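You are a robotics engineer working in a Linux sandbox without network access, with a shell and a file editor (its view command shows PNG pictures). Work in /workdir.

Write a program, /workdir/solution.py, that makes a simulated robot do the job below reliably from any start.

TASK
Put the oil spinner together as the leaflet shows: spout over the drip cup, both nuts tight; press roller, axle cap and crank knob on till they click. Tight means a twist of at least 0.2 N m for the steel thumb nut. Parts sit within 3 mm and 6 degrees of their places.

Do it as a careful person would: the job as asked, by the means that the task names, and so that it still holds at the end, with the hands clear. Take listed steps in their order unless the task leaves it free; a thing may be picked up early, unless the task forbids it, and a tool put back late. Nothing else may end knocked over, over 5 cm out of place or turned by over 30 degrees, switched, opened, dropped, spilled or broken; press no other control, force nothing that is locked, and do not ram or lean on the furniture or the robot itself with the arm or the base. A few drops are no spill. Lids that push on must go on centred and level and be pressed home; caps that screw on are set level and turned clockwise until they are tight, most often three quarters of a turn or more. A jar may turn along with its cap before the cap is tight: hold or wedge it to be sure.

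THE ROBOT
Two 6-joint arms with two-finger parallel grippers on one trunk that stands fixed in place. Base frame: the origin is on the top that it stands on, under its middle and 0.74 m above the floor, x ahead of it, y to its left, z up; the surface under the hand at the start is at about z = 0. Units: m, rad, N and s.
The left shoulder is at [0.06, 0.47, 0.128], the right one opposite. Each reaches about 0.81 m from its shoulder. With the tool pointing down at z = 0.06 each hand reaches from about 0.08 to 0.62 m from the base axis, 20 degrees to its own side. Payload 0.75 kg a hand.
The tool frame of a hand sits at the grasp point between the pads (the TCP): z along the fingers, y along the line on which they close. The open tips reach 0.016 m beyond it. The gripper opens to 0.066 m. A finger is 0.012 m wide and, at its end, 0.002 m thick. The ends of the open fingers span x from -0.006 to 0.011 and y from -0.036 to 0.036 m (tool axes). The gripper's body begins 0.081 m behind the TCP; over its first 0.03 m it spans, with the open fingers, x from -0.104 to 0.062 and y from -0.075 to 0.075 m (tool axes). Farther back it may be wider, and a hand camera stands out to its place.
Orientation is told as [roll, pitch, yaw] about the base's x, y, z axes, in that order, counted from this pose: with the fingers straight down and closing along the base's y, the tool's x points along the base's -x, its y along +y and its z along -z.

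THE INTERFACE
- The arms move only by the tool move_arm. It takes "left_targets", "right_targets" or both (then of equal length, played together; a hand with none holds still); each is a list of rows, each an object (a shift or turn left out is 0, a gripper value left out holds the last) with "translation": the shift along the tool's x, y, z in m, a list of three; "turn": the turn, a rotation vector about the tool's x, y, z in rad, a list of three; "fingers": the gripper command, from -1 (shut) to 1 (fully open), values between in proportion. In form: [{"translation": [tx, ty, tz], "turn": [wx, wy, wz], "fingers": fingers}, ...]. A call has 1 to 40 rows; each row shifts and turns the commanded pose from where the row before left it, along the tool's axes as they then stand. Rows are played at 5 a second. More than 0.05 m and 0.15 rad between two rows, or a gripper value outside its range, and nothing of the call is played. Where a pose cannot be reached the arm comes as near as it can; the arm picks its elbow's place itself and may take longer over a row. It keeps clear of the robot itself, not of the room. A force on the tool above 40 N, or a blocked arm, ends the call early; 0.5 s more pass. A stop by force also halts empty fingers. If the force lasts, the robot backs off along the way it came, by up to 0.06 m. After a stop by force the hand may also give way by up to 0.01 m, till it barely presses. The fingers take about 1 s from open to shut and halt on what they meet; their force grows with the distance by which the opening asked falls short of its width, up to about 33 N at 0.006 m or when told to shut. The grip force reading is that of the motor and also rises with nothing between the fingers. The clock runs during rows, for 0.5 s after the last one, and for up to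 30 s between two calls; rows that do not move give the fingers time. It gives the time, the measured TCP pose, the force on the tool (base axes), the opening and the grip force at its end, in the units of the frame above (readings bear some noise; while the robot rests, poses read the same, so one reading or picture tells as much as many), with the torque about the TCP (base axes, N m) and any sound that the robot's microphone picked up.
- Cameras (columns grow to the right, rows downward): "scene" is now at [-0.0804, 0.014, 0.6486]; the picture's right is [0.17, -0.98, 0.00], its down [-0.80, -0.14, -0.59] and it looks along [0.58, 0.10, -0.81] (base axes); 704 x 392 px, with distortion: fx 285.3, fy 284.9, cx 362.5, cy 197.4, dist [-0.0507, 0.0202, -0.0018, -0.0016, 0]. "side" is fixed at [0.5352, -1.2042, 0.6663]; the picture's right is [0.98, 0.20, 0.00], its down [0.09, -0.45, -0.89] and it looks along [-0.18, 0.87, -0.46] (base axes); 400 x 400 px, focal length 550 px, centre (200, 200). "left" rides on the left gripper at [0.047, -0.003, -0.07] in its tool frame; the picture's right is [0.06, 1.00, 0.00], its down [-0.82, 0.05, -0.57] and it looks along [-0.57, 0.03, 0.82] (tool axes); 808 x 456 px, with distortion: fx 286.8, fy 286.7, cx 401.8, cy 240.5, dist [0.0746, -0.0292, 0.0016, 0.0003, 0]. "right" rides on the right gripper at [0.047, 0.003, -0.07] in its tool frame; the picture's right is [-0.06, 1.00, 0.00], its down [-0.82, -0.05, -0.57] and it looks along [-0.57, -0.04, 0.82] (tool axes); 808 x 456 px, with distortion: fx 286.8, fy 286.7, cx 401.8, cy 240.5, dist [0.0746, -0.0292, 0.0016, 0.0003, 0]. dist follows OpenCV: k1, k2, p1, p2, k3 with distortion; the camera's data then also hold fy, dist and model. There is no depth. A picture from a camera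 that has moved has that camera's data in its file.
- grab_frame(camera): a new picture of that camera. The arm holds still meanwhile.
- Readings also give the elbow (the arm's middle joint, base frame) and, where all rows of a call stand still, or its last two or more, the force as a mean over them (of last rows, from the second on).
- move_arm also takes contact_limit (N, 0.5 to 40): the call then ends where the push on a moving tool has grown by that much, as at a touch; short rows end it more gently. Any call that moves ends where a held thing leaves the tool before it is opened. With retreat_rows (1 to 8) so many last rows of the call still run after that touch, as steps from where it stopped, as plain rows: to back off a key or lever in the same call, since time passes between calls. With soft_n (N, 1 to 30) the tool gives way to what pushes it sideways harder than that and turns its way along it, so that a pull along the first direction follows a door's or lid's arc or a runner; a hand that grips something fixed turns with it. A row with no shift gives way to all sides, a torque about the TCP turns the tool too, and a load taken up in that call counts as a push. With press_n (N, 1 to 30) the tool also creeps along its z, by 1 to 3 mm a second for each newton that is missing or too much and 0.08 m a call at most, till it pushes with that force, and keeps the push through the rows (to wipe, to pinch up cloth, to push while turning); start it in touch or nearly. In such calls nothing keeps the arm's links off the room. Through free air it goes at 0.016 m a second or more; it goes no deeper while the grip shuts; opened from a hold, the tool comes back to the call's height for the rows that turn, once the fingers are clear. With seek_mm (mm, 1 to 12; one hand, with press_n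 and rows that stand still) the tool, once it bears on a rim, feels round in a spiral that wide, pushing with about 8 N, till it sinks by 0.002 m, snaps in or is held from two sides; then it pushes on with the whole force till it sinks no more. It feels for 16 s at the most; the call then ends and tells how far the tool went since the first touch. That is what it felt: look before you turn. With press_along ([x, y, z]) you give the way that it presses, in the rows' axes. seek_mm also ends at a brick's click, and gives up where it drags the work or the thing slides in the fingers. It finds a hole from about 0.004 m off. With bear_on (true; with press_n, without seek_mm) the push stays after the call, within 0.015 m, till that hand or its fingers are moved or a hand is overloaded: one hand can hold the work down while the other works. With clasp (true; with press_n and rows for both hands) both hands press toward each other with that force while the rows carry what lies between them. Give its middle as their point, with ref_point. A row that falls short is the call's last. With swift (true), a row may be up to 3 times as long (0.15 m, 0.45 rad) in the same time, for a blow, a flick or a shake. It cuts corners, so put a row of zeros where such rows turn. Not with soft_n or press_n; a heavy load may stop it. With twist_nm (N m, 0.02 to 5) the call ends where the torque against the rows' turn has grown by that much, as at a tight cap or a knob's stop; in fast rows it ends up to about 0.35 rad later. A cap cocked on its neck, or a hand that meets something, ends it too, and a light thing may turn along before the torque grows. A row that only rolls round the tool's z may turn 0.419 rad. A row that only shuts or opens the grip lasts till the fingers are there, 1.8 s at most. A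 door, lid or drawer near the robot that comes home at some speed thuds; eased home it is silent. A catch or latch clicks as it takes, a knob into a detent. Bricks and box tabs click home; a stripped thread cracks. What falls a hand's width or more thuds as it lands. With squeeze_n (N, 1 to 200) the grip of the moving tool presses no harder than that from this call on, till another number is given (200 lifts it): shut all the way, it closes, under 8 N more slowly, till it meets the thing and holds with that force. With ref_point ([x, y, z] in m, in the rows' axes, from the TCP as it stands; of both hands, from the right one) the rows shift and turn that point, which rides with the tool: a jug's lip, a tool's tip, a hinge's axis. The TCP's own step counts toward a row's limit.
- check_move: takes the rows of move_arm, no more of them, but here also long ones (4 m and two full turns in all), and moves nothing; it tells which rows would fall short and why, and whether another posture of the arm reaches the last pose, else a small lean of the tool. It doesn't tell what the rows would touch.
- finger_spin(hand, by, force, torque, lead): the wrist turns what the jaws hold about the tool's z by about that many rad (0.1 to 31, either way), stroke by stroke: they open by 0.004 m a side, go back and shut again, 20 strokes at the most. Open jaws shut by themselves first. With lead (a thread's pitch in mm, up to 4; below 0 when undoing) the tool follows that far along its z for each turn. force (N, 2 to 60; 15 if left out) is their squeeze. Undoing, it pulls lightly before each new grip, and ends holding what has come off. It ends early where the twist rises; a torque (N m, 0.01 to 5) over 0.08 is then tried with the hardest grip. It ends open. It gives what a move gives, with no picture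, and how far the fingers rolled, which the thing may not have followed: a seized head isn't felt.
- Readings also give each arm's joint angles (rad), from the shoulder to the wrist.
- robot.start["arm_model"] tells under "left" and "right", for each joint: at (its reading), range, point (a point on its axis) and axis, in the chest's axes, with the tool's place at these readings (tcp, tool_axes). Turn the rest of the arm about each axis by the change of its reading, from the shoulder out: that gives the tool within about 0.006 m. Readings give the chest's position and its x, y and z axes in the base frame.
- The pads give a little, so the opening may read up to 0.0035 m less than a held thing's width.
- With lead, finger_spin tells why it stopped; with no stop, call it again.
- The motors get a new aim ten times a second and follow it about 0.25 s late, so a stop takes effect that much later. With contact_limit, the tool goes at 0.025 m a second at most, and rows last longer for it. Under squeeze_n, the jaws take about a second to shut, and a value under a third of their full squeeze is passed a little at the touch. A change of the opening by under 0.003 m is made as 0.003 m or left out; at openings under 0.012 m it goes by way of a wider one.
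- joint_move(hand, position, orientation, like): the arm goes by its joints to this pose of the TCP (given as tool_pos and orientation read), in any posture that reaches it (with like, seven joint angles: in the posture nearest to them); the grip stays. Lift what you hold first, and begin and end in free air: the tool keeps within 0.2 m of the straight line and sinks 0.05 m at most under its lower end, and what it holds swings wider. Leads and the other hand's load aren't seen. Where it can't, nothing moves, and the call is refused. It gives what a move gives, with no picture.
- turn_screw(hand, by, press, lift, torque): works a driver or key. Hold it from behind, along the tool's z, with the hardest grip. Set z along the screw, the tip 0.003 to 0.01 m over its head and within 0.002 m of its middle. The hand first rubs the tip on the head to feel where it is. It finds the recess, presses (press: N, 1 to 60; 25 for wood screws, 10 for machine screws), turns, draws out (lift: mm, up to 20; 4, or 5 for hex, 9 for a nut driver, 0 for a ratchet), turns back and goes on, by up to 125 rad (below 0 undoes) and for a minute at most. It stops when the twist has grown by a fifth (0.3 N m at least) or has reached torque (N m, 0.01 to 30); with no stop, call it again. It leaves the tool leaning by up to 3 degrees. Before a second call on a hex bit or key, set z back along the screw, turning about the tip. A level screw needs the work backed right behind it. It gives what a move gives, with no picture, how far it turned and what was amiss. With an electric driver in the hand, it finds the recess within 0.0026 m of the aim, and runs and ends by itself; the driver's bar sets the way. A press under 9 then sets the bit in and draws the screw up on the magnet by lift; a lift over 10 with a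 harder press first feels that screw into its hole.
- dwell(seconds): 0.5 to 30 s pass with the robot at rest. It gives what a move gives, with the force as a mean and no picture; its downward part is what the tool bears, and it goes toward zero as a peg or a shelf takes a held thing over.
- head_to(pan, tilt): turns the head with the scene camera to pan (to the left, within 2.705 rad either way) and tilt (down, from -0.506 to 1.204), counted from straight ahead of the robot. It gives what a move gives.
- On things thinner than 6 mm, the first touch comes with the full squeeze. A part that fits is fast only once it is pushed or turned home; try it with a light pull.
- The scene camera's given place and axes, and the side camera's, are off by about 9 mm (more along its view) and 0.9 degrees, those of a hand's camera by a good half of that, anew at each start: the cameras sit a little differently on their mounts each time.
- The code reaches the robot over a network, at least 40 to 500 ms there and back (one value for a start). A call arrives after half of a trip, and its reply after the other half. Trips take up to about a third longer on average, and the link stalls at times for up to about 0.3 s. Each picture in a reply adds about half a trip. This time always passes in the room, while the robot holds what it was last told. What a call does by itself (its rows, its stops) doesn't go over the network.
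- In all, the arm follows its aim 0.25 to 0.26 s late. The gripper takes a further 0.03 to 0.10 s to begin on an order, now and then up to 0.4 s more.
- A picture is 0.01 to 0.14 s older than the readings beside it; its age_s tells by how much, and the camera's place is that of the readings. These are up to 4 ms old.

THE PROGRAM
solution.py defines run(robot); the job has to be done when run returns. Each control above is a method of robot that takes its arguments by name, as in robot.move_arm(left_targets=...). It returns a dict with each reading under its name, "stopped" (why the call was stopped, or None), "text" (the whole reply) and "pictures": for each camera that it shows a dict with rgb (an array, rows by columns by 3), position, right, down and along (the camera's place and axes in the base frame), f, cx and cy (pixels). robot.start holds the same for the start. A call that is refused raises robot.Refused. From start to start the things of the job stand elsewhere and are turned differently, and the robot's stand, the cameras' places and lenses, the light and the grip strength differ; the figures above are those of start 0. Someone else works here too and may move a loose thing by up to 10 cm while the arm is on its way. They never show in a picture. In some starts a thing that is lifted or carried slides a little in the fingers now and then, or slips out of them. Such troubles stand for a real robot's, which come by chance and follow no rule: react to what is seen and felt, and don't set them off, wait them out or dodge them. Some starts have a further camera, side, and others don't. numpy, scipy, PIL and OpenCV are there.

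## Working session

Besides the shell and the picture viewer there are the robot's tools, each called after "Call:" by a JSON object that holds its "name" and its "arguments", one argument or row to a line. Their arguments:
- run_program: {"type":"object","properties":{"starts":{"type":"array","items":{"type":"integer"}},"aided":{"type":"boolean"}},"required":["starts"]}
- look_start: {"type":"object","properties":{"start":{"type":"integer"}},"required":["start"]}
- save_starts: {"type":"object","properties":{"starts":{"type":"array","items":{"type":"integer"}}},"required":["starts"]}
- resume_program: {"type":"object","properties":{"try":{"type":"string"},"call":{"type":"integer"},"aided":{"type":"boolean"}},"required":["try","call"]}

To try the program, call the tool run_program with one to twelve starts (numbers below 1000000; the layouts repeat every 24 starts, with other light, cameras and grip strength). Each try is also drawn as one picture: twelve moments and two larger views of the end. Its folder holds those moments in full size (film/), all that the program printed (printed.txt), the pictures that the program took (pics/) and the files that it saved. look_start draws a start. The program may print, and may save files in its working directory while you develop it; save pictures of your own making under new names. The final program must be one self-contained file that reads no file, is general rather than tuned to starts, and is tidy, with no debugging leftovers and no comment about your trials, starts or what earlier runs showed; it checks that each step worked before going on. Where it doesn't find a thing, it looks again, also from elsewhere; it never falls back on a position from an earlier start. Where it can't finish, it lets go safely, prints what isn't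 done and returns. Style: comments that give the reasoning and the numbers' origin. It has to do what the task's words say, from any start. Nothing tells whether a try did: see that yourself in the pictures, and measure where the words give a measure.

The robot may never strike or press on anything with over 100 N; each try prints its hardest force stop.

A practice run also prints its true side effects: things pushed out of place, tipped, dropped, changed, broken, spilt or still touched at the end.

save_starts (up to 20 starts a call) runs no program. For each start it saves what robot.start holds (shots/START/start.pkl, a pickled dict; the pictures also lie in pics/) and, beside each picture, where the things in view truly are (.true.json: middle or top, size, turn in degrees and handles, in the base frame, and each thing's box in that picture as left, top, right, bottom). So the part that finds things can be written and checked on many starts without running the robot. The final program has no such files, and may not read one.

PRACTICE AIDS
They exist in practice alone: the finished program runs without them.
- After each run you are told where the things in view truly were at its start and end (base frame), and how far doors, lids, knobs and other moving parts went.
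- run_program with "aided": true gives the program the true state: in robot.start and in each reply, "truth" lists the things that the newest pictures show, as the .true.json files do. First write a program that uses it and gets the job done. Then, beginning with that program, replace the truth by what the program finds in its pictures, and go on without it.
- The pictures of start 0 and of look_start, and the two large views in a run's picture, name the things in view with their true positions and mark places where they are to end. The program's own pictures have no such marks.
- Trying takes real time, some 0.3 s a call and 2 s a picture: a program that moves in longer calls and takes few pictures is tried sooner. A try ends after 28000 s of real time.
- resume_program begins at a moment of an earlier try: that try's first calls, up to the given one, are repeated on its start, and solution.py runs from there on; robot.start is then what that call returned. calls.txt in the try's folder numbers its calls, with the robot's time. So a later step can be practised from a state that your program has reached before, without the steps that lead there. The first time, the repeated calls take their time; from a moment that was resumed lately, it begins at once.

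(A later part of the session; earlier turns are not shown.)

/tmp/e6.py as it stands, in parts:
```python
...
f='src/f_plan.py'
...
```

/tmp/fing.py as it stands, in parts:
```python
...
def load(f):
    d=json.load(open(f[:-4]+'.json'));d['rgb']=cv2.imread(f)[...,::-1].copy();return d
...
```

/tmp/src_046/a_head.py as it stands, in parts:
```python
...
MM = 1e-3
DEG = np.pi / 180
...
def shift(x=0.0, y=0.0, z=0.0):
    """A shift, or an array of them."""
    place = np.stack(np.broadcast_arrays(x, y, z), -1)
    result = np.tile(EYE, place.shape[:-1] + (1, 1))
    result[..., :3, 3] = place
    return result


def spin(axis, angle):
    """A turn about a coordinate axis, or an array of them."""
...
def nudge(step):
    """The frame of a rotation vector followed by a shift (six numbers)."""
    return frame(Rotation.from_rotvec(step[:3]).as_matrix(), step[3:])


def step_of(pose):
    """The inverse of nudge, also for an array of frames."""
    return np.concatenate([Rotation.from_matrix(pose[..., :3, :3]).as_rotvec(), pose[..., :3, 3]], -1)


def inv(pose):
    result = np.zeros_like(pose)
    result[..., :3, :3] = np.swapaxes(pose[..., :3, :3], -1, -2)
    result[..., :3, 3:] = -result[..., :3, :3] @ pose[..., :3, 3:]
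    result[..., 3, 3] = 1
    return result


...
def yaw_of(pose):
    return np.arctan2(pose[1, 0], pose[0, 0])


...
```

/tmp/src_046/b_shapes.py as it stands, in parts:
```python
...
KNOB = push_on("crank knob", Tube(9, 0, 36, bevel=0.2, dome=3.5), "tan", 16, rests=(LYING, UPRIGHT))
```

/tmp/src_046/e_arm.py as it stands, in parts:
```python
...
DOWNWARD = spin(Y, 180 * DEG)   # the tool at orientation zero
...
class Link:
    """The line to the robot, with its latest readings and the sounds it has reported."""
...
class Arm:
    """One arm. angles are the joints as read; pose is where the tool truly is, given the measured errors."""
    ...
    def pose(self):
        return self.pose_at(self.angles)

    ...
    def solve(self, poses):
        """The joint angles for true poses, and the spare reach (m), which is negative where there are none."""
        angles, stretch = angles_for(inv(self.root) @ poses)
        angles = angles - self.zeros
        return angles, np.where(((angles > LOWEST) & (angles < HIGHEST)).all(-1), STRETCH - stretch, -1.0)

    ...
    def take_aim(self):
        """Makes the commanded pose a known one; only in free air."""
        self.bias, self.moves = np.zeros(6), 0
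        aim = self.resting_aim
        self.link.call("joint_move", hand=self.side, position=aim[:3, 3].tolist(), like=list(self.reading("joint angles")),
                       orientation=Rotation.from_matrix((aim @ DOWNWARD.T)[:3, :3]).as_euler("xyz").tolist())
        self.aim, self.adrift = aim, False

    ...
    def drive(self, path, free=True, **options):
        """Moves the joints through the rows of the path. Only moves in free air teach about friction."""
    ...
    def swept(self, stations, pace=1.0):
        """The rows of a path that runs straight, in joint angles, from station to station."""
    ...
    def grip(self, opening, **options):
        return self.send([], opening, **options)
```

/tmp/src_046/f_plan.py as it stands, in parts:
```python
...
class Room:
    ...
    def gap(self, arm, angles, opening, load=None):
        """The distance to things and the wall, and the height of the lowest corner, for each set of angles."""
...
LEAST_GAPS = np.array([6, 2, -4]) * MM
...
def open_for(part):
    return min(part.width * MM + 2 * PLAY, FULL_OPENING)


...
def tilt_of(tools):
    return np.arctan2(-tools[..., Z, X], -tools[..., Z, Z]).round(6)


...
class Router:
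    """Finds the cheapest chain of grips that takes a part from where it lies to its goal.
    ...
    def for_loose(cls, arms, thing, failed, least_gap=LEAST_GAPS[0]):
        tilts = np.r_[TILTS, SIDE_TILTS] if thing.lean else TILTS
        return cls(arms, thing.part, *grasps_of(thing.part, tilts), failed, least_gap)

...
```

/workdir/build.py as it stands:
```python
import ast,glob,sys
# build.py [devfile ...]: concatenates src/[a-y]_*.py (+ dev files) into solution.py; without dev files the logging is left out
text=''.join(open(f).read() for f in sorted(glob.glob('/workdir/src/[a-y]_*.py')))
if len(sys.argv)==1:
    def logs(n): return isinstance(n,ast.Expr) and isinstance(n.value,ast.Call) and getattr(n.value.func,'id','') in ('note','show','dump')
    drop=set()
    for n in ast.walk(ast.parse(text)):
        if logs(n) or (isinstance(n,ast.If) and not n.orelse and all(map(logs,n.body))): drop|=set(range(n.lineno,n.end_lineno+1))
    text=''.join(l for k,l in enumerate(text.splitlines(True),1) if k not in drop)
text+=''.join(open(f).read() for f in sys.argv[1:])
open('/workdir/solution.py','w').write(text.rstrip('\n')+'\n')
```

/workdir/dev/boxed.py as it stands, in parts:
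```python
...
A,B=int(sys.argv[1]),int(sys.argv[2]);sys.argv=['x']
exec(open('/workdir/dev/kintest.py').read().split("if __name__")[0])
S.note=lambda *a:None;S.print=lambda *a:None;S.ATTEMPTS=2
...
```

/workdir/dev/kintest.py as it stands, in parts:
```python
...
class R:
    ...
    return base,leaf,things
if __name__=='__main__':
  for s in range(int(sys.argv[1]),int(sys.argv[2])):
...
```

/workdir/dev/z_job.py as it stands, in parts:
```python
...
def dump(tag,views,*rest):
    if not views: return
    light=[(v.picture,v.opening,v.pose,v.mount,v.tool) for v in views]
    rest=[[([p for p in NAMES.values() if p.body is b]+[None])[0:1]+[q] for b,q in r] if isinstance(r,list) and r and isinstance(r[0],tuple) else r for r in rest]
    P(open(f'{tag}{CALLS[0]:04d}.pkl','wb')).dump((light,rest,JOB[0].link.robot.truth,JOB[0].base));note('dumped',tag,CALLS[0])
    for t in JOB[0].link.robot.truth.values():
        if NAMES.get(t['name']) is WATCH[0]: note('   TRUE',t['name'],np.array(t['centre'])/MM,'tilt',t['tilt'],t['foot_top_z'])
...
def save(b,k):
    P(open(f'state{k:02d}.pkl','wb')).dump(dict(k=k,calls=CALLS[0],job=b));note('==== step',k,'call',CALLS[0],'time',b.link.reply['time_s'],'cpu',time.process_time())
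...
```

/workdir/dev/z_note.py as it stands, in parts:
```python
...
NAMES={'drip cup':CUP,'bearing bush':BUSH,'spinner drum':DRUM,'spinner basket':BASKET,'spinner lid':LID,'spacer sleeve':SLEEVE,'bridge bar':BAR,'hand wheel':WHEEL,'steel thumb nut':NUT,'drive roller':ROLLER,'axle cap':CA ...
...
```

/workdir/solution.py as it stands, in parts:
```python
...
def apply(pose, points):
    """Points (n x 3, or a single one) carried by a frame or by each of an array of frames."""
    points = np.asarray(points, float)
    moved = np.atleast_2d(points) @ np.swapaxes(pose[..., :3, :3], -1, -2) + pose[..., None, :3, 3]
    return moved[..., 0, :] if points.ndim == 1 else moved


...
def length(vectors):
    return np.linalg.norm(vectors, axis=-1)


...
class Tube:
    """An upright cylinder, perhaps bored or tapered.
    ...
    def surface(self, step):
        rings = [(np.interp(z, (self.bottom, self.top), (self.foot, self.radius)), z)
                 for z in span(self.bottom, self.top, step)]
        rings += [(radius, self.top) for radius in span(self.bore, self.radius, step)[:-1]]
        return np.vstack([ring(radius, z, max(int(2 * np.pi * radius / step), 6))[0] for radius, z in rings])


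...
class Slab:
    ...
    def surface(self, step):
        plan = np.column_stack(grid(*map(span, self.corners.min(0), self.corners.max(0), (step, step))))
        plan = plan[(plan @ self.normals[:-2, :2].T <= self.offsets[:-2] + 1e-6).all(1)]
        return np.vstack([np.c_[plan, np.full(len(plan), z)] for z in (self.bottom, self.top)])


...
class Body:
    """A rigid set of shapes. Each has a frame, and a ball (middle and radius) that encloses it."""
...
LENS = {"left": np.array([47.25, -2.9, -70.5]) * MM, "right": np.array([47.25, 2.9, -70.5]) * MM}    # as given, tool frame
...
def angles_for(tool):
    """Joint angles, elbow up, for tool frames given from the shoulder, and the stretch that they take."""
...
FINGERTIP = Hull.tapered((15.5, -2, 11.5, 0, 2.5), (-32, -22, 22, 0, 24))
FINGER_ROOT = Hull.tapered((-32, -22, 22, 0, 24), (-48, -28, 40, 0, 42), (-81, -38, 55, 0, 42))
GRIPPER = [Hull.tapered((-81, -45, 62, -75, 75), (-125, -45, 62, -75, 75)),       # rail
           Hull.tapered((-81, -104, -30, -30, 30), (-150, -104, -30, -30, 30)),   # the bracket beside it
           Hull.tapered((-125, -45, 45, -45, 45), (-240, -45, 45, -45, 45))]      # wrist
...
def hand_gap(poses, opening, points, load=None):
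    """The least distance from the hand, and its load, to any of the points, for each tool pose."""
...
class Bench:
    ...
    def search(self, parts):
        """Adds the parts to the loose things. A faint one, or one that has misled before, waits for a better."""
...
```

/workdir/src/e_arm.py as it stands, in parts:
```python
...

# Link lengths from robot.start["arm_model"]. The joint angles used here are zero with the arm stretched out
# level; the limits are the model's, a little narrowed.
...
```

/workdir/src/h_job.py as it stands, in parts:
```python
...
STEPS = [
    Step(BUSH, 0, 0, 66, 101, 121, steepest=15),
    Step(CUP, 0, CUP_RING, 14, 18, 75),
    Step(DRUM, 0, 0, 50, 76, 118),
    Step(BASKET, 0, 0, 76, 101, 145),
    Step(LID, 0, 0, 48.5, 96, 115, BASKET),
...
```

View /workdir/shots/18/pics/000_scene.png

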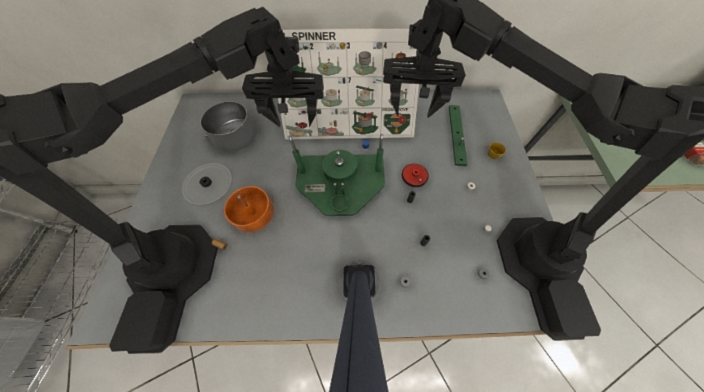

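```bash
cd /workdir && cat > /tmp/b2.py <<'EOF'
import sys
sys.argv=['x']
exec(open('/workdir/dev/kintest.py').read().split("if __name__")[0])
st=R(18).start
print(st['arm_model']['left'])
class U(pickle.Unpickler):
    def persistent_load(s,i): return {'cls':lambda:getattr(S,i[1]),'part':lambda:{p.name:p for p in NAMES.values()}[i[1]],'step':lambda:STEPS[i[1]],'robot':lambda:None}[i[0]]()
b=U(open('/workdir/runs/049_start18/state13.pkl','rb')).load()['job']
t=b.loose[0];print(t.pose,t.middle)
arm=b.arms[0];print(arm.errors/np.repeat([DEG,MM,DEG,DEG,DEG,MM],3),arm.root)
r=Router.for_loose(b.arms,t,[],LEAST_GAPS[-1]);tools=t.pose@r.grasps
us=r.allowed&(abs(tools[...,Z,Y])<0.5)&(tools[...,Z,Z]<-0.45)
tools=tools[us];a,sp=arm.solve(tools)
room=b.room(t)
g,h=room.gap(arm,a,open_for(KNOB))
for k in range(len(tools)):
    if abs(tools[k,Z,Y])<0.3: print(round(tilt_of(tools[k])/DEG),round(np.arcsin(tools[k,Z,Y])/DEG),round(yaw_of(tools[k]@DOWNWARD)/DEG),a[k],round(sp[k]/MM),'gap',round(g[k]/MM,1),round(h[k]/MM,1))
EOF
python /tmp/b2.py
```

```text
{'at': [0.89169, 0.22061, 0.0, 1.29695, 0.0007, 1.63764, 0.8889], 'range': [[-3.05433, 3.05433], [-1.81514, 1.22173], [0.0, 0.0], [0.03491, 3.10669], [-3.05433, 3.05433], [-1.8326, 2.19911], [-3.05433, 3.05433]], 'point': [[0.06, 0.47, -0.048], [0.06, 0.47, 0.0], [0.06, 0.47, 0.0], [0.1377, 0.3737, 0.2797], [0.2632, 0.2183, 0.2904], [0.3259, 0.1406, 0.2957], [0.325, 0.1417, 0.191]], 'axis': [[0.0, 0.0, -1.0], [0.7781, 0.6282, 0.0], [0.0, 0.0, 0.0], [0.7781, 0.6282, 0.0], [-0.6273, 0.777, -0.0532], [0.7781, 0.6281, -0.0006], [0.009, -0.0102, 0.9999]], 'slides': [False, False, False, False, False, False, False], 'tcp': [0.3242, 0.1427, 0.096], 'tool_axes': [[-1.0, 0.0018, 0.0083], [0.0019, 0.9999, 0.0102], [-0.0083, 0.0102, -0.9999]]}
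[[-0.   -0.91  0.4   0.1 ]
 [-0.    0.4   0.91  0.35]
 [-1.   -0.   -0.    0.01]
 [ 0.    0.    0.    1.  ]] [0.11 0.36 0.01]
[ 0.14 -0.22 -0.01 -0.19 -0.03 -0.96 -0.5   0.15  0.13  2.01 -0.66 -0.47  0.56  0.42 -0.39 -0.38 -2.56  3.91] [[ 1.    0.   -0.    0.06]
 [-0.    1.   -0.    0.47]
 [ 0.    0.    1.    0.13]
 [ 0.    0.    0.    1.  ]]
-60 0 66 [ 0.5  -1.18  2.66 -0.67  1.13 -0.05] -1000 gap -32.6 -38.3
-53 0 66 [ 0.44 -1.35  2.7  -0.67  1.11 -0.16] -1000 gap -33.7 -21.6
-45 0 66 [ 0.34 -1.55  2.73 -0.66  1.09 -0.31] -1000 gap -40.5 -2.0
-35 0 66 [ 0.14 -1.8   2.75 -0.63  1.06 -0.59] -1000 gap -40.1 6.3
-20 0 66 [-0.41 -2.06  2.75 -0.48  0.94 -1.29] -1000 gap -37.6 7.2
-5 0 66 [-0.96 -2.03  2.68 -0.14  0.88 -2.05] -1000 gap -27.0 8.5
10 0 66 [-1.3  -1.83  2.58  0.09  0.97 -2.53] 428 gap -22.6 7.8
25 0 66 [-1.48 -1.6   2.47  0.19  1.1  -2.78] 396 gap -26.7 6.2
40 0 66 [-1.59 -1.35  2.34  0.22  1.26 -2.91] -1000 gap -10.1 5.1
55 0 66 [-1.64 -1.12  2.23  0.24  1.41 -2.98] -1000 gap 3.6 4.6
-60 15 90 [ 0.37 -1.14  2.6  -0.64  1.17 -0.37] 433 gap -25.0 -44.4
-53 15 85 [ 0.29 -1.28  2.62 -0.64  1.15 -0.48] -1000 gap -22.2 -28.3
-45 15 81 [ 0.17 -1.43  2.63 -0.62  1.13 -0.63] -1000 gap -23.9 -9.4
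-35 15 76 [-0.02 -1.6   2.64 -0.57  1.09 -0.86] -1000 gap -23.9 1.7
-20 15 72 [-0.41 -1.75  2.62 -0.46  1.02 -1.33] -1000 gap -22.5 2.6
-5 15 67 [-0.77 -1.76  2.56 -0.25  1.01 -1.8 ] 420 gap -21.8 3.9
10 15 64 [-1.06 -1.65  2.47 -0.06  1.07 -2.18] 397 gap -20.2 3.1
25 15 59 [-1.27 -1.48  2.38  0.07  1.17 -2.43] 371 gap -9.8 1.6
40 15 54 [-1.43 -1.28  2.27  0.13  1.31 -2.6 ] 340 gap 3.0 0.6
55 15 46 [-1.53 -1.09  2.18  0.19  1.45 -2.69] 316 gap 4.8 -5.1
50 15 -131 [ 0.63 -1.5   2.8  -0.68  1.12 -3.  ] -1000 gap -38.3 0.2
60 15 -138 [ 0.66 -1.21  2.73 -0.67  1.13 -2.87] -1000 gap -41.5 -14.3
-60 15 -90 [-1.75 -1.02  2.2   0.29  1.44 -0.15] 320 gap 2.7 -44.4
-45 15 -99 [-1.77 -1.24  2.32  0.31  1.28 -0.13] 353 gap -2.1 -9.4
-30 15 -105 [-1.77 -1.49  2.45  0.33  1.12 -0.1 ] 390 gap -16.0 2.0
-15 15 -110 [-1.72 -1.78  2.6   0.34  0.98 -0.02] -1000 gap -22.9 3.0
0 15 -114 [-1.58 -2.1   2.73  0.28  0.87  0.21] -1000 gap -32.1 4.3
15 15 -118 [-1.04 -2.43  2.84 -0.13  0.81  1.04] -1000 gap -37.1 2.6
30 15 -122 [ 0.25 -2.24  2.88 -0.66  1.17  2.62] -1000 gap -42.8 1.2
50 0 -114 [ 0.37 -1.48  2.72 -0.68  1.13  2.89] -1000 gap -40.5 4.7
60 0 -114 [ 0.48 -1.23  2.67 -0.68  1.16  3.06] -1000 gap -32.6 4.5
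-60 0 -114 [-1.66 -1.02  2.17  0.24  1.45  0.14] 313 gap 3.9 -38.3
-45 0 -114 [-1.62 -1.24  2.28  0.22  1.29  0.2 ] 342 gap 1.7 -2.0
-30 0 -114 [-1.55 -1.47  2.39  0.19  1.14  0.29] 374 gap -13.2 6.5
-15 0 -114 [-1.4  -1.72  2.53  0.13  1.    0.48] 413 gap -21.9 7.6
0 0 -114 [-1.15 -1.95  2.63 -0.04  0.89  0.84] -1000 gap -24.5 9.0
15 0 -114 [-0.69 -2.08  2.72 -0.37  0.89  1.51] -1000 gap -32.0 7.2
30 0 -114 [-0.07 -1.95  2.76 -0.62  1.05  2.29] -1000 gap -40.9 5.8
50 -15 -97 [ 0.21 -1.38  2.63 -0.65  1.17  2.58] -1000 gap -22.7 0.2
60 -15 -90 [ 0.34 -1.19  2.61 -0.66  1.2   2.75] -1000 gap -21.6 -14.3
-60 -15 -138 [-1.57 -0.99  2.14  0.19  1.48  0.42] 304 gap 4.9 -44.4
-45 -15 -128 [-1.49 -1.19  2.22  0.14  1.35  0.5 ] 327 gap 4.8 -9.4
-30 -15 -122 [-1.37 -1.38  2.32  0.07  1.21  0.62] 353 gap -5.2 2.0
-15 -15 -118 [-1.17 -1.57  2.43 -0.02  1.09  0.84] 385 gap -21.8 3.0
0 -15 -114 [-0.92 -1.72  2.52 -0.19  1.01  1.17] 410 gap -21.5 4.3
15 -15 -110 [-0.59 -1.77  2.59 -0.41  1.    1.61] 431 gap -21.3 2.6
30 -15 -105 [-0.18 -1.69  2.63 -0.56  1.08  2.09] -1000 gap -23.8 1.2
-60 -15 42 [ 0.67 -1.16  2.71 -0.67  1.1   0.29] -1000 gap -37.9 -44.4
-53 -15 47 [ 0.65 -1.34  2.76 -0.68  1.08  0.22] -1000 gap -41.2 -28.3
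-45 -15 52 [ 0.61 -1.59  2.81 -0.67  1.09  0.09] -1000 gap -36.8 -9.4
-35 -15 56 [ 0.48 -1.95  2.86 -0.66  1.14 -0.18] -1000 gap -41.2 1.7
-20 -15 61 [-0.42 -2.46  2.87 -0.47  0.95 -1.31] -1000 gap -40.2 2.6
-5 -15 65 [-1.42 -2.27  2.79  0.19  0.86 -2.7 ] -1000 gap -32.7 3.9
10 -15 69 [-1.67 -1.93  2.67  0.33  0.96 -3.08] -1000 gap -33.5 3.1
25 -15 73 [-1.75 -1.63  2.54  0.34  1.09  3.08] -1000 gap -20.0 1.6
40 -15 78 [-1.77 -1.36  2.38  0.32  1.24  3.03] -1000 gap -24.2 0.6
55 -15 86 [-1.76 -1.12  2.26  0.3   1.4   3.  ] -1000 gap -2.0 -5.1
```

```bash
cd /workdir && ls runs/049_start18/ | grep -i jpg | tail -3; ls runs/049_start18/pics | tail -60 | head -12; grep -rn "robot itself\|keeps clear\|would touch\|joints allow" runs/*/log.txt | cut -c1-260 | awk -F: '{print $1": "$3$4$5}' | head -12
```

```text
v0601_100.jpg
v0612_101.jpg
v0617_102.jpg
702_right.json
702_right.png
704_right.json
704_right.png
707_scene.json
707_scene.png
709_left.json
709_left.png
712_right.json
712_right.png
714_right.json
714_right.png
runs/012_start0/log.txt:    >> 3 move_arm left joints allow a turn about the tool's z of [2.967, -2.967]
runs/012_start0/log.txt:    >> 4 move_arm right joints allow a turn about the tool's z of [2.967, -2.967]
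runs/012_start0/log.txt:    >> 7 move_arm left joints allow a turn about the tool's z of [2.967, -2.967]
runs/012_start0/log.txt:    >> 9 move_arm left joints allow a turn about the tool's z of [2.967, -2.967]
runs/012_start0/log.txt:    >> 11 move_arm right joints allow a turn about the tool's z of [2.967, -2.967]
runs/012_start0/log.txt:    >> 13 move_arm right joints allow a turn about the tool's z of [2.967, -2.967]
runs/012_start0/log.txt:    >> 15 move_arm left joints allow a turn about the tool's z of [2.967, -2.967]
runs/012_start0/log.txt:    >> 17 move_arm left joints allow a turn about the tool's z of [5.585, -0.349]
runs/012_start0/log.txt:    >> 19 move_arm left joints allow a turn about the tool's z of [4.887, -1.047]
runs/012_start0/log.txt:    >> 21 move_arm left joints allow a turn about the tool's z of [4.887, -1.047]
runs/012_start0/log.txt:    >> 23 move_arm left joints allow a turn about the tool's z of [2.967, -2.967]
runs/012_start0/log.txt:    >> 25 move_arm left joints allow a turn about the tool's z of [1.047, -4.887]
```

```bash
cd /workdir && cat > dev/z_probe.py <<'EOF'

def run(robot):
    link=Link(robot);arm=Arm(link,'left');other=Arm(link,'right')
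    for a in (arm,other):
        a.take_aim();a.drive(a.swept([a.angles,a.solve(a.root@shift(0.2,0,0.19)@DOWNWARD)[0]]))
    arm.grip(32*MM)
    out=[];g=np.random.default_rng(1)
    for head in (-114,66):
        start=shift(0.14,0.29,0.13)@spin(Z,head*DEG+(0.4 if head>0 else 0))@DOWNWARD
        q=arm.solve(start)[0];print(q)
        arm.drive(arm.swept([arm.angles,q]))
        for k in range(130):
            r=g.uniform(0.085,0.16);b=-66*DEG+g.uniform(-0.1,0.1)
            hd=head*DEG+(g.uniform(-1.5,1.5) if head<0 else g.uniform(0.0,1.5))
            out_dir=np.array([np.cos(b),np.sin(b),0]);lean=g.uniform(-5,50)*DEG
            tip=np.array([0.06,0.47,0])+r*out_dir+[0,0,g.uniform(0.004,0.01)]
            Rm=nudge(np.r_[lean*np.cross([0,0,1],out_dir),0,0,0])@spin(Z,hd)@DOWNWARD
            goal=shift(*tip)@Rm@shift(z=-0.0115)
            st=step_of(inv(arm.aim)@goal)
            try: rep=robot.check_move(left_targets=[{'translation':st[3:].tolist(),'turn':st[:3].tolist()}]);txt=rep['text']
            except robot.Refused as e: txt='REFUSED '+str(e)
            out.append((goal,txt))
            if k<4: print(r,lean,{k:v for k,v in rep.items() if not k.startswith(('left_','right_'))})
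    pickle.dump(out,open('probe.pkl','wb'))
    v=robot.grab_frame(camera='left');robot.grab_frame(camera='scene')
EOF
python build.py dev/z_note.py dev/z_probe.py
```

```text
(no output)
```

Call:
{"name": "run_program", "arguments": {
  "starts": [18],
  "aided": true
}}

```text
start 18: the program ran to its end; ended at 103 s after 269 calls; force stops 0; side effects: none; picture: runs/050_start18/film.png
truly, at the start (base frame, m): spinner base middle [0.284, 0.05, 0.084], turned -90.0 degrees; drip cup middle [0.389, -0.44, 0.014], turned -60.0 degrees; bearing bush middle [0.268, -0.334, 0.005], turned 95.0 degrees; spinner drum middle [0.484, 0.417, 0.04], turned -177.0 degrees; spinner basket middle [0.2, 0.293, 0.048], turned 178.0 degrees; spinner lid middle [0.295, 0.445, 0.011], turned -90.0 degrees; spacer sleeve middle [0.228, -0.149, 0.02], turned 89.0 degrees; spacer sleeve middle [0.101, -0.17, 0.02], turned -145.0 degrees; bridge bar middle [0.472, -0.336, 0.021], turned 173.0 degrees; hand wheel middle [0.31, -0.172, 0.013], turned -162.0 degrees; steel thumb nut middle [0.003, -0.111, 0.007], turned 0.0 degrees; steel thumb nut middle [0.015, -0.308, 0.007], turned -170.0 degrees; drive roller middle [0.428, -0.028, 0.009], turned -93.0 degrees; axle cap middle [0.134, -0.349, 0.007], turned 44.0 degrees; crank knob middle [0.107, 0.362, 0.009], turned 66.0 degrees; oil spinner leaflet middle [0.555, 0.023, 0.133], turned -90.0 degrees
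truly, at the end (base frame, m): spinner base middle [0.284, 0.05, 0.084], turned -90.0 degrees; drip cup middle [0.389, -0.44, 0.014], turned -60.0 degrees; bearing bush middle [0.268, -0.334, 0.005], turned 95.0 degrees; spinner drum middle [0.484, 0.417, 0.04], turned -177.0 degrees; spinner basket middle [0.257, 0.29, 0.048], turned -179.0 degrees; spinner lid middle [0.295, 0.445, 0.011], turned -90.0 degrees; spacer sleeve middle [0.228, -0.149, 0.02], turned 89.0 degrees; spacer sleeve middle [0.101, -0.17, 0.02], turned -145.0 degrees; bridge bar middle [0.472, -0.336, 0.021], turned 173.0 degrees; hand wheel middle [0.31, -0.172, 0.013], turned -162.0 degrees; steel thumb nut middle [0.003, -0.111, 0.007], turned 0.0 degrees; steel thumb nut middle [0.015, -0.308, 0.007], turned -170.0 degrees; drive roller middle [0.428, -0.028, 0.009], turned -93.0 degrees; axle cap middle [0.134, -0.349, 0.007], turned 44.0 degrees; crank knob middle [0.107, 0.362, 0.009], turned 66.0 degrees
0.018, 0.013], 'yaw': 44.0, 'tilt': 0, 'foot_top_z': [0.0, 0.013]}, {'name': 'crank knob', 'centre': [0.107, 0.362, 0.009], 'size': [0.018, 0.018, 0.036], 'yaw': 66.0, 'tilt': 90, 'foot_top_z': [0.0, 0.018]}], 'pictures': {}}
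0.14318868158737938 0.8314682543588807 {'stopped': None, 'text': 'every row is in reach', 'every row is in reach': '', 'truth': [{'name': 'spinner base', 'centre': [0.284, 0.05, 0.084], 'size': [0.26, 0.202, 0.168], 'yaw': -90.0, 'tilt': 0, 'foot_top_z': [0.0, 0.168]}, {'name': 'drip cup', 'centre': [0.389, -0.44, 0.014], 'size': [0.05, 0.05, 0.028], 'yaw': -60.0, 'tilt': 0, 'foot_top_z': [0.0, 0.028]}, {'name': 'bearing bush', 'centre': [0.268, -0.334, 0.005], 'size': [0.022, 0.022, 0.01], 'yaw': 95.0, 'tilt': 0, 'foot_top_z': [0.0, 0.01]}, {'name': 'spinner drum', 'centre': [0.484, 0.417, 0.04], 'size': [0.14, 0.166, 0.08], 'yaw': -177.0, 'tilt': 0, 'foot_top_z': [0.0, 0.08]}, {'name': 'spinner basket', 'centre': [0.257, 0.29, 0.048], 'size': [0.116, 0.116, 0.096], 'yaw': -179.0, 'tilt': 0, 'foot_top_z': [0.0, 0.096]}, {'name': 'spinner lid', 'centre': [0.295, 0.445, 0.011], 'size': [0.144, 0.144, 0.021], 'yaw': -90.0, 'tilt': 0, 'foot_top_z': [0.0, 0.021]}, {'name': 'spacer sleeve', 'centre': [0.228, -0.149, 0.02], 'size': [0.018, 0.018, 0.04], 'yaw': 89.0, 'tilt': 0, 'foot_top_z': [0.0, 0.04]}, {'name': 'spacer sleeve', 'centre': [0.101, -0.17, 0.02], 'size': [0.018, 0.018, 0.04], 'yaw': -145.0, 'tilt': 0, 'foot_top_z': [0.0, 0.04]}, {'name': 'bridge bar', 'centre': [0.472, -0.336, 0.021], 'size': [0.256, 0.036, 0.041], 'yaw': 173.0, 'tilt': 0, 'foot_top_z': [0.0, 0.041]}, {'name': 'hand wheel', 'centre': [0.31, -0.172, 0.013], 'size': [0.08, 0.08, 0.025], 'yaw': -162.0, 'tilt': 0, 'foot_top_z': [0.0, 0.025]}, {'name': 'steel thumb nut', 'centre': [0.003, -0.111, 0.007], 'size': [0.026, 0.026, 0.014], 'yaw': 0.0, 'tilt': 0, 'foot_top_z': [0.0, 0.014]}, {'name': 'steel thumb nut', 'centre': [0.015, -0.308, 0.007], 'size': [0.026, 0.026, 0.014], 'yaw': -170.0, 'tilt':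 0, 'foot_top_z': [0.0, 0.014]}, {'name': 'drive roller', 'centre': [0.428, -0.028, 0.009], 'size': [0.022, 0.022, 0.018], 'yaw': -93.0, 'tilt': 0, 'foot_top_z': [0.0, 0.018]}, {'name': 'axle cap', 'centre': [0.134, -0.349, 0.007], 'size': [0.018, 0.018, 0.013], 'yaw': 44.0, 'tilt': 0, 'foot_top_z': [0.0, 0.013]}, {'name': 'crank knob', 'centre': [0.107, 0.362, 0.009], 'size': [0.018, 0.018, 0.036], 'yaw': 66.0, 'tilt': 90, 'foot_top_z': [0.0, 0.018]}], 'pictures': {}}
```

```bash
cd /workdir && cat > /tmp/b3.py <<'EOF'
import sys,re,collections
sys.path.insert(0,'/workdir')
from solution import *
out=pickle.load(open('/workdir/runs/050_start18/probe.pkl','rb'))
print(collections.Counter(re.sub(r'[-\d.]+','#',t) for _,t in out))
root=shift(0.06,0.47,0.128)
rows=[]
for goal,t in out:
    q,_=angles_for(inv(root)@goal)
    loc=[]
    for name,h in (('tip',FINGERTIP),('root',FINGER_ROOT),('rail',GRIPPER[0]),('brk',GRIPPER[1]),('wr',GRIPPER[2])):
        c=h.corners
        if name in('tip','root'): c=np.vstack([(c+[0,0.016,0])*[1,s,1] for s in(-1,1)])
        w=np.random.default_rng(0).dirichlet(np.ones(len(c))*0.08,3000)
        p=apply(goal,w@c);r=length(p[:,:2]-[0.06,0.47]);r=np.where(p[:,2]<0.19,r,1);k=r.argmin();loc.append(f'{name} {r[k]*1000:.0f}@{p[k,2]*1000:.0f}')
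    cam=apply(goal,LENS['left'])
    rows.append((t=='every row is in reach',q[2],f"{np.round(q,2)} {' '.join(loc)} cam {length(cam[:2]-[0.06,0.47])*1000:.0f}@{cam[2]*1000:.0f} | {t[:110] if t!='every row is in reach' else ''}"))
bad=[r for r in rows if not r[0]];print(len(bad))
for r in sorted(bad,key=lambda r:r[1])[:28]: print(r[2])
print()
for r in sorted([r for r in rows if r[0]],key=lambda r:-r[1])[:16]: print(r[2])
EOF
python /tmp/b3.py
```

```text
Counter({'every row is in reach': 89, "left hand would fall short: row # (row #: the arm would meet the robot's body; short by # m and # rad; no clear posture reaches the last pose from here)": 69, "left hand would fall short: row # (row #: the arm would meet the robot's body; short by # m and # rad; no clear posture reaches the last pose from here; it does with the tool turned by [#, #, #] rad about the base axes)": 34, 'left hand would fall short: row # (row #: joint # at its end (# is at the shoulder); short by # m and # rad; no clear posture reaches the last pose from here)': 27, 'left hand would fall short: row # (row #: joint # at its end (# is at the shoulder); short by # m and # rad; another posture of the arm reaches the last pose)': 25, 'left hand would fall short: row # (row #: joint # at its end (# is at the shoulder); short by # m and # rad; no clear posture reaches the last pose from here; it does with the tool turned by [#, #, #] rad about the base axes)': 16})
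171
[-1.07 -1.08  2.05 -0.    1.43  2.56] tip 149@14 root 168@66 rail 178@129 brk 161@147 wr 218@146 cam 247@36 | left hand would fall short: row 1 (row 1: joint 6 at its end (1 is at the shoulder); short by 0.086 m and 0.94
[-1.12 -1.07  2.06 -0.    1.45  3.12] tip 147@7 root 171@53 rail 193@102 brk 155@147 wr 226@131 cam 244@25 | left hand would fall short: row 1 (row 1: joint 6 at its end (1 is at the shoulder); short by 0.03 m and 0.244
[-1.14 -1.11  2.07 -0.    1.41  2.64] tip 146@14 root 164@65 rail 175@128 brk 150@150 wr 212@148 cam 244@38 | left hand would fall short: row 1 (row 1: joint 6 at its end (1 is at the shoulder); short by 0.082 m and 0.83
[-1.15 -1.14  2.11 -0.    1.35  2.92] tip 149@6 root 166@56 rail 181@107 brk 138@146 wr 210@141 cam 244@34 | left hand would fall short: row 1 (row 1: joint 6 at its end (1 is at the shoulder); short by 0.065 m and 0.50
[-1.24 -1.12  2.13 -0.    1.41  2.64] tip 127@14 root 147@64 rail 161@127 brk 137@149 wr 198@145 cam 225@34 | left hand would fall short: row 1 (row 1: joint 6 at its end (1 is at the shoulder); short by 0.091 m and 0.82
[-1.08 -1.1   2.14 -0.    1.4   2.71] tip 123@11 root 144@60 rail 161@121 brk 132@147 wr 196@140 cam 221@28 | left hand would fall short: row 1 (row 1: joint 6 at its end (1 is at the shoulder); short by 0.088 m and 0.83
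[-1.14 -1.13  2.15  0.    1.37  2.88] tip 127@8 root 148@57 rail 167@107 brk 127@148 wr 198@139 cam 224@29 | left hand would fall short: row 1 (row 1: joint 6 at its end (1 is at the shoulder); short by 0.073 m and 0.61
[-1.1  -1.18  2.15  0.    1.35  2.97] tip 134@9 root 153@57 rail 169@110 brk 126@150 wr 199@142 cam 230@36 | left hand would fall short: row 1 (row 1: joint 6 at its end (1 is at the shoulder); short by 0.059 m and 0.47
[-1.19 -1.23  2.16 -0.    1.3  -3.12] tip 146@6 root 161@56 rail 172@109 brk 126@145 wr 199@143 cam 238@43 | left hand would fall short: row 1 (row 1: joint 6 at its end (1 is at the shoulder); short by 0.018 m and 0.12
[-1.06 -1.22  2.17  0.    1.3   2.68] tip 135@10 root 148@62 rail 154@125 brk 122@146 wr 186@150 cam 229@44 | left hand would fall short: row 1 (row 1: joint 6 at its end (1 is at the shoulder); short by 0.084 m and 0.78
[-1.18 -1.19  2.18 -0.    1.32  2.56] tip 126@11 root 140@87 rail 145@127 brk 127@144 wr 183@149 cam 222@41 | left hand would fall short: row 1 (row 1: joint 6 at its end (1 is at the shoulder); short by 0.094 m and 0.89
[-1.14 -1.14  2.21  0.    1.37  1.76] tip 96@17 root 118@91 rail 131@125 brk 160@92 wr 184@131 cam 183@54 | left hand would fall short: row 1 (row 1: the arm would meet the robot's body; short by 0.028 m and 0.244 rad;
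[-1.17 -1.32  2.22 -0.    1.2   2.83] tip 150@8 root 155@61 rail 157@119 brk 110@142 wr 179@154 cam 237@56 | left hand would fall short: row 1 (row 1: joint 6 at its end (1 is at the shoulder); short by 0.07 m and 0.524
[-1.2  -1.29  2.22  0.    1.23  2.65] tip 136@8 root 141@84 rail 143@124 brk 112@141 wr 173@152 cam 226@50 | left hand would fall short: row 1 (row 1: joint 6 at its end (1 is at the shoulder); short by 0.086 m and 0.69
[-1.2  -1.28  2.25  0.    1.25  3.09] tip 127@4 root 140@54 rail 151@107 brk 104@143 wr 178@142 cam 218@42 | left hand would fall short: row 1 (row 1: joint 6 at its end (1 is at the shoulder); short by 0.041 m and 0.22
[-1.24 -1.29  2.26  0.    1.24  2.96] tip 123@4 root 136@54 rail 145@109 brk 97@143 wr 171@145 cam 215@44 | left hand would fall short: row 1 (row 1: joint 6 at its end (1 is at the shoulder); short by 0.065 m and 0.40
[-1.14 -1.21  2.27  0.    1.34  0.99] tip 82@23 root 101@96 rail 103@144 brk 167@78 wr 159@148 cam 146@86 | left hand would fall short: row 1 (row 1: the arm would meet the robot's body; short by 0.038 m and 0.227 rad;
[-1.25 -1.2   2.27  0.    1.34  2.05] tip 83@18 root 99@96 rail 108@135 brk 136@112 wr 159@144 cam 176@49 | left hand would fall short: row 1 (row 1: the arm would meet the robot's body; short by 0.044 m and 0.454 rad;
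[-1.16 -1.32  2.28 -0.    1.24  2.53] tip 111@11 root 116@88 rail 118@129 brk 100@142 wr 153@154 cam 202@51 | left hand would fall short: row 1 (row 1: joint 6 at its end (1 is at the shoulder); short by 0.098 m and 0.87
[-1.09 -1.37  2.29  0.    1.2   3.08] tip 129@7 root 137@58 rail 143@111 brk 93@143 wr 166@150 cam 216@54 | left hand would fall short: row 1 (row 1: joint 6 at its end (1 is at the shoulder); short by 0.04 m and 0.262
[-1.13 -1.18  2.29  0.    1.34  3.06] tip 85@7 root 108@53 rail 131@101 brk 93@147 wr 164@131 cam 182@24 | left hand would fall short: row 1 (row 1: joint 6 at its end (1 is at the shoulder); short by 0.057 m and 0.38
[-1.05 -1.27  2.29  0.    1.28  1.65] tip 92@17 root 105@85 rail 113@127 brk 148@98 wr 165@140 cam 170@68 | left hand would fall short: row 1 (row 1: the arm would meet the robot's body; short by 0.034 m and 0.244 rad;
[-1.1  -1.26  2.3   0.    1.27  2.98] tip 97@5 root 115@53 rail 130@107 brk 86@146 wr 160@138 cam 192@34 | left hand would fall short: row 1 (row 1: joint 6 at its end (1 is at the shoulder); short by 0.069 m and 0.45
[-1.25 -1.32  2.31 -0.    1.22  1.74] tip 100@12 root 104@89 rail 109@125 brk 145@100 wr 159@143 cam 176@68 | left hand would fall short: row 1 (row 1: the arm would meet the robot's body; short by 0.004 m and 0.035 rad;
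[-1.25 -1.38  2.31 -0.    1.18  2.46] tip 118@63 root 115@88 rail 111@128 brk 101@137 wr 146@157 cam 205@60 | left hand would fall short: row 1 (row 1: joint 6 at its end (1 is at the shoulder); short by 0.098 m and 0.83
[-1.12 -1.31  2.32 -0.    1.25  2.59] tip 96@10 root 108@86 rail 112@126 brk 88@143 wr 145@151 cam 190@45 | left hand would fall short: row 1 (row 1: joint 6 at its end (1 is at the shoulder); short by 0.103 m and 0.85
[-1.17 -1.32  2.32 -0.    1.25  0.9 ] tip 86@18 root 95@93 rail 88@141 brk 165@83 wr 143@154 cam 137@91 | left hand would fall short: row 1 (row 1: the arm would meet the robot's body; short by 0.031 m and 0.157 rad;
[-1.12 -1.22  2.32  0.    1.3  -2.62] tip 77@11 root 95@63 rail 111@122 brk 87@145 wr 146@143 cam 176@29 | left hand would fall short: row 1 (row 1: the arm would meet the robot's body; short by 0.033 m and 0.175 rad;

[-1.09 -1.83  2.59  0.    0.75 -2.55] tip 113@48 root 89@95 rail 76@138 brk 53@162 wr 80@190 cam 191@93 | 
[-1.22 -1.79  2.57 -0.    0.74  0.43] tip 123@46 root 86@93 rail 76@136 brk 169@167 wr 92@188 cam 111@84 | 
[-1.12 -1.77  2.56 -0.    0.76  0.61] tip 116@47 root 79@94 rail 64@138 brk 165@166 wr 90@189 cam 116@85 | 
[-1.18 -1.78  2.56 -0.    0.76  0.04] tip 133@48 root 101@95 rail 91@140 brk 182@167 wr 107@190 cam 107@86 | 
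[-1.2  -1.75  2.53  0.    0.91 -0.02] tip 118@55 root 92@106 rail 84@108 brk 175@97 wr 106@150 cam 97@96 | 
[-1.18 -1.73  2.52  0.    0.81 -2.71] tip 125@51 root 108@100 rail 100@100 brk 56@101 wr 104@144 cam 205@88 | 
[-1.15 -1.71  2.5  -0.    0.92 -2.58] tip 109@57 root 95@108 rail 85@111 brk 59@114 wr 98@152 cam 194@84 | 
[-1.17 -1.69  2.49  0.    0.86 -2.37] tip 115@53 root 97@103 rail 81@105 brk 84@106 wr 103@147 cam 199@84 | 
[-1.17 -1.68  2.47 -0.    0.87  0.82] tip 119@56 root 89@107 rail 70@109 brk 171@101 wr 107@150 cam 136@94 | 
[-1.08 -1.63  2.46 -0.    1.    0.23] tip 114@7 root 97@112 rail 89@114 brk 178@90 wr 117@152 cam 106@98 | 
[-1.07 -1.6   2.45 -0.    1.03  0.22] tip 111@8 root 99@114 rail 91@116 brk 179@88 wr 120@153 cam 106@99 | 
[-1.25 -1.62  2.45 -0.    0.96  1.75] tip 112@59 root 97@79 rail 88@114 brk 131@105 wr 126@151 cam 173@86 | 
[-1.06 -1.61  2.42  0.    0.94  0.49] tip 129@58 root 102@112 rail 92@115 brk 189@97 wr 122@153 cam 130@97 | 
[-1.06 -1.57  2.42  0.    1.02 -2.57] tip 112@59 root 107@112 rail 96@117 brk 71@125 wr 117@154 cam 201@72 | 
[-1.18 -1.52  2.42  0.    1.07  0.44] tip 104@8 root 93@117 rail 85@122 brk 174@84 wr 120@153 cam 113@97 | 
[-1.07 -1.56  2.42  0.    1.03 -2.75] tip 117@58 root 116@111 rail 108@114 brk 61@127 wr 123@154 cam 203@70 | 
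```

```bash
cd /workdir && cat > /tmp/b4.py <<'EOF'
import sys,re,collections
sys.path.insert(0,'/workdir')
from solution import *
out=pickle.load(open(sys.argv[1],'rb'))
out=[(g,t) for g,t in out if 'joint' not in t and 'REFUSED' not in t]
G=np.array([g for g,_ in out]);ok=np.array([t=='every row is in reach' for _,t in out])
short=np.array([0 if o else float(re.search(r'short by ([\d.]+) m',t)[1]) for o,(_,t) in zip(ok,out)])
res=[]
def gap(r,z0,z1): return hand_gap(G,0.032,Body(Tube(r,z0,z1,at=(60,470,0))).surface(0.006))
P={(r,h):gap(r,0,h) for r in range(70,116,5) for h in (15,25,35,45,60,80)}
C={(r,h):gap(r,0,h) for r in range(40,91,5) for h in (80,100,130,170)}
for p,gp in P.items():
    for c,gc in C.items():
        g=np.minimum(gp,gc)
        res.append((((g>0)&~ok).sum()+((g<=0)&ok).sum(),((g>0)&~ok).sum(),((g<=0)&ok).sum(),p,c))
for r in sorted(res)[:12]: print(r)
for r in sorted(res,key=lambda r:(r[1],r[2]))[:8]: print(r)
_,_,_,p,c=min(res);g=np.minimum(P[p],C[c])
for k in np.flatnonzero((g>0)!=ok): print(ok[k],short[k],round(P[p][k]/MM),round(C[c][k]/MM),np.round(angles_for(inv(shift(0.06,0.47,0.128))@G[k])[0],2))
EOF
python /tmp/b4.py runs/050_start18/probe.pkl; ls runs/050_start18/pics
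```

```text
(np.int64(11), np.int64(0), np.int64(11), (110, 60), (50, 170))
(np.int64(11), np.int64(0), np.int64(11), (110, 60), (55, 100))
(np.int64(11), np.int64(0), np.int64(11), (110, 60), (55, 130))
(np.int64(11), np.int64(0), np.int64(11), (110, 60), (55, 170))
(np.int64(11), np.int64(0), np.int64(11), (110, 60), (60, 100))
(np.int64(11), np.int64(0), np.int64(11), (110, 60), (65, 100))
(np.int64(11), np.int64(0), np.int64(11), (110, 60), (70, 100))
(np.int64(11), np.int64(0), np.int64(11), (110, 60), (75, 100))
(np.int64(11), np.int64(0), np.int64(11), (110, 60), (80, 100))
(np.int64(11), np.int64(0), np.int64(11), (110, 60), (85, 100))
(np.int64(11), np.int64(3), np.int64(8), (110, 45), (90, 80))
(np.int64(11), np.int64(10), np.int64(1), (100, 60), (90, 80))
(np.int64(11), np.int64(0), np.int64(11), (110, 60), (50, 170))
(np.int64(11), np.int64(0), np.int64(11), (110, 60), (55, 100))
(np.int64(11), np.int64(0), np.int64(11), (110, 60), (55, 130))
(np.int64(11), np.int64(0), np.int64(11), (110, 60), (55, 170))
(np.int64(11), np.int64(0), np.int64(11), (110, 60), (60, 100))
(np.int64(11), np.int64(0), np.int64(11), (110, 60), (65, 100))
(np.int64(11), np.int64(0), np.int64(11), (110, 60), (70, 100))
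(np.int64(11), np.int64(0), np.int64(11), (110, 60), (75, 100))
True 0.0 -3 30 [-1.21 -1.32  2.31  0.    1.26  0.36]
True 0.0 -2 30 [-1.06 -1.39  2.34 -0.    1.2   0.56]
True 0.0 -7 13 [-1.12 -1.77  2.56 -0.    0.76  0.61]
True 0.0 -3 28 [-1.18 -1.52  2.42  0.    1.07  0.44]
True 0.0 -4 22 [-1.22 -1.79  2.57 -0.    0.74  0.43]
True 0.0 -3 30 [-1.05 -1.26  2.3  -0.    1.27  0.26]
True 0.0 0 30 [-1.24 -1.19  2.26  0.    1.33 -0.07]
True 0.0 -1 30 [-1.23 -1.31  2.29  0.    1.27  0.69]
True 0.0 -2 7 [-1.15 -1.71  2.5  -0.    0.92 -2.58]
True 0.0 -2 30 [-1.18 -1.21  2.29 -0.    1.33 -2.98]
True 0.0 -3 3 [-1.09 -1.83  2.59  0.    0.75 -2.55]
000_left.json
000_left.png
000_right.json
000_right.png
000_scene.json
000_scene.png
000_side.json
000_side.png
285_left.json
285_left.png
286_scene.json
286_scene.png
```

```bash
cd /workdir && python - <<'EOF'
from PIL import Image
import glob
a=Image.open('runs/049_start18/'+sorted(f.split('/')[-1] for f in glob.glob('runs/049_start18/v0617*.jpg'))[0])
b=Image.open('shots/18/pics/000_side.png').resize((684,684),Image.LANCZOS)
o=Image.new('RGB',(a.size[0]+684,684));o.paste(a,(0,0));o.paste(b,(a.size[0],0));o.save('/tmp/k18.png')
EOF
```

```text
(no output)
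```

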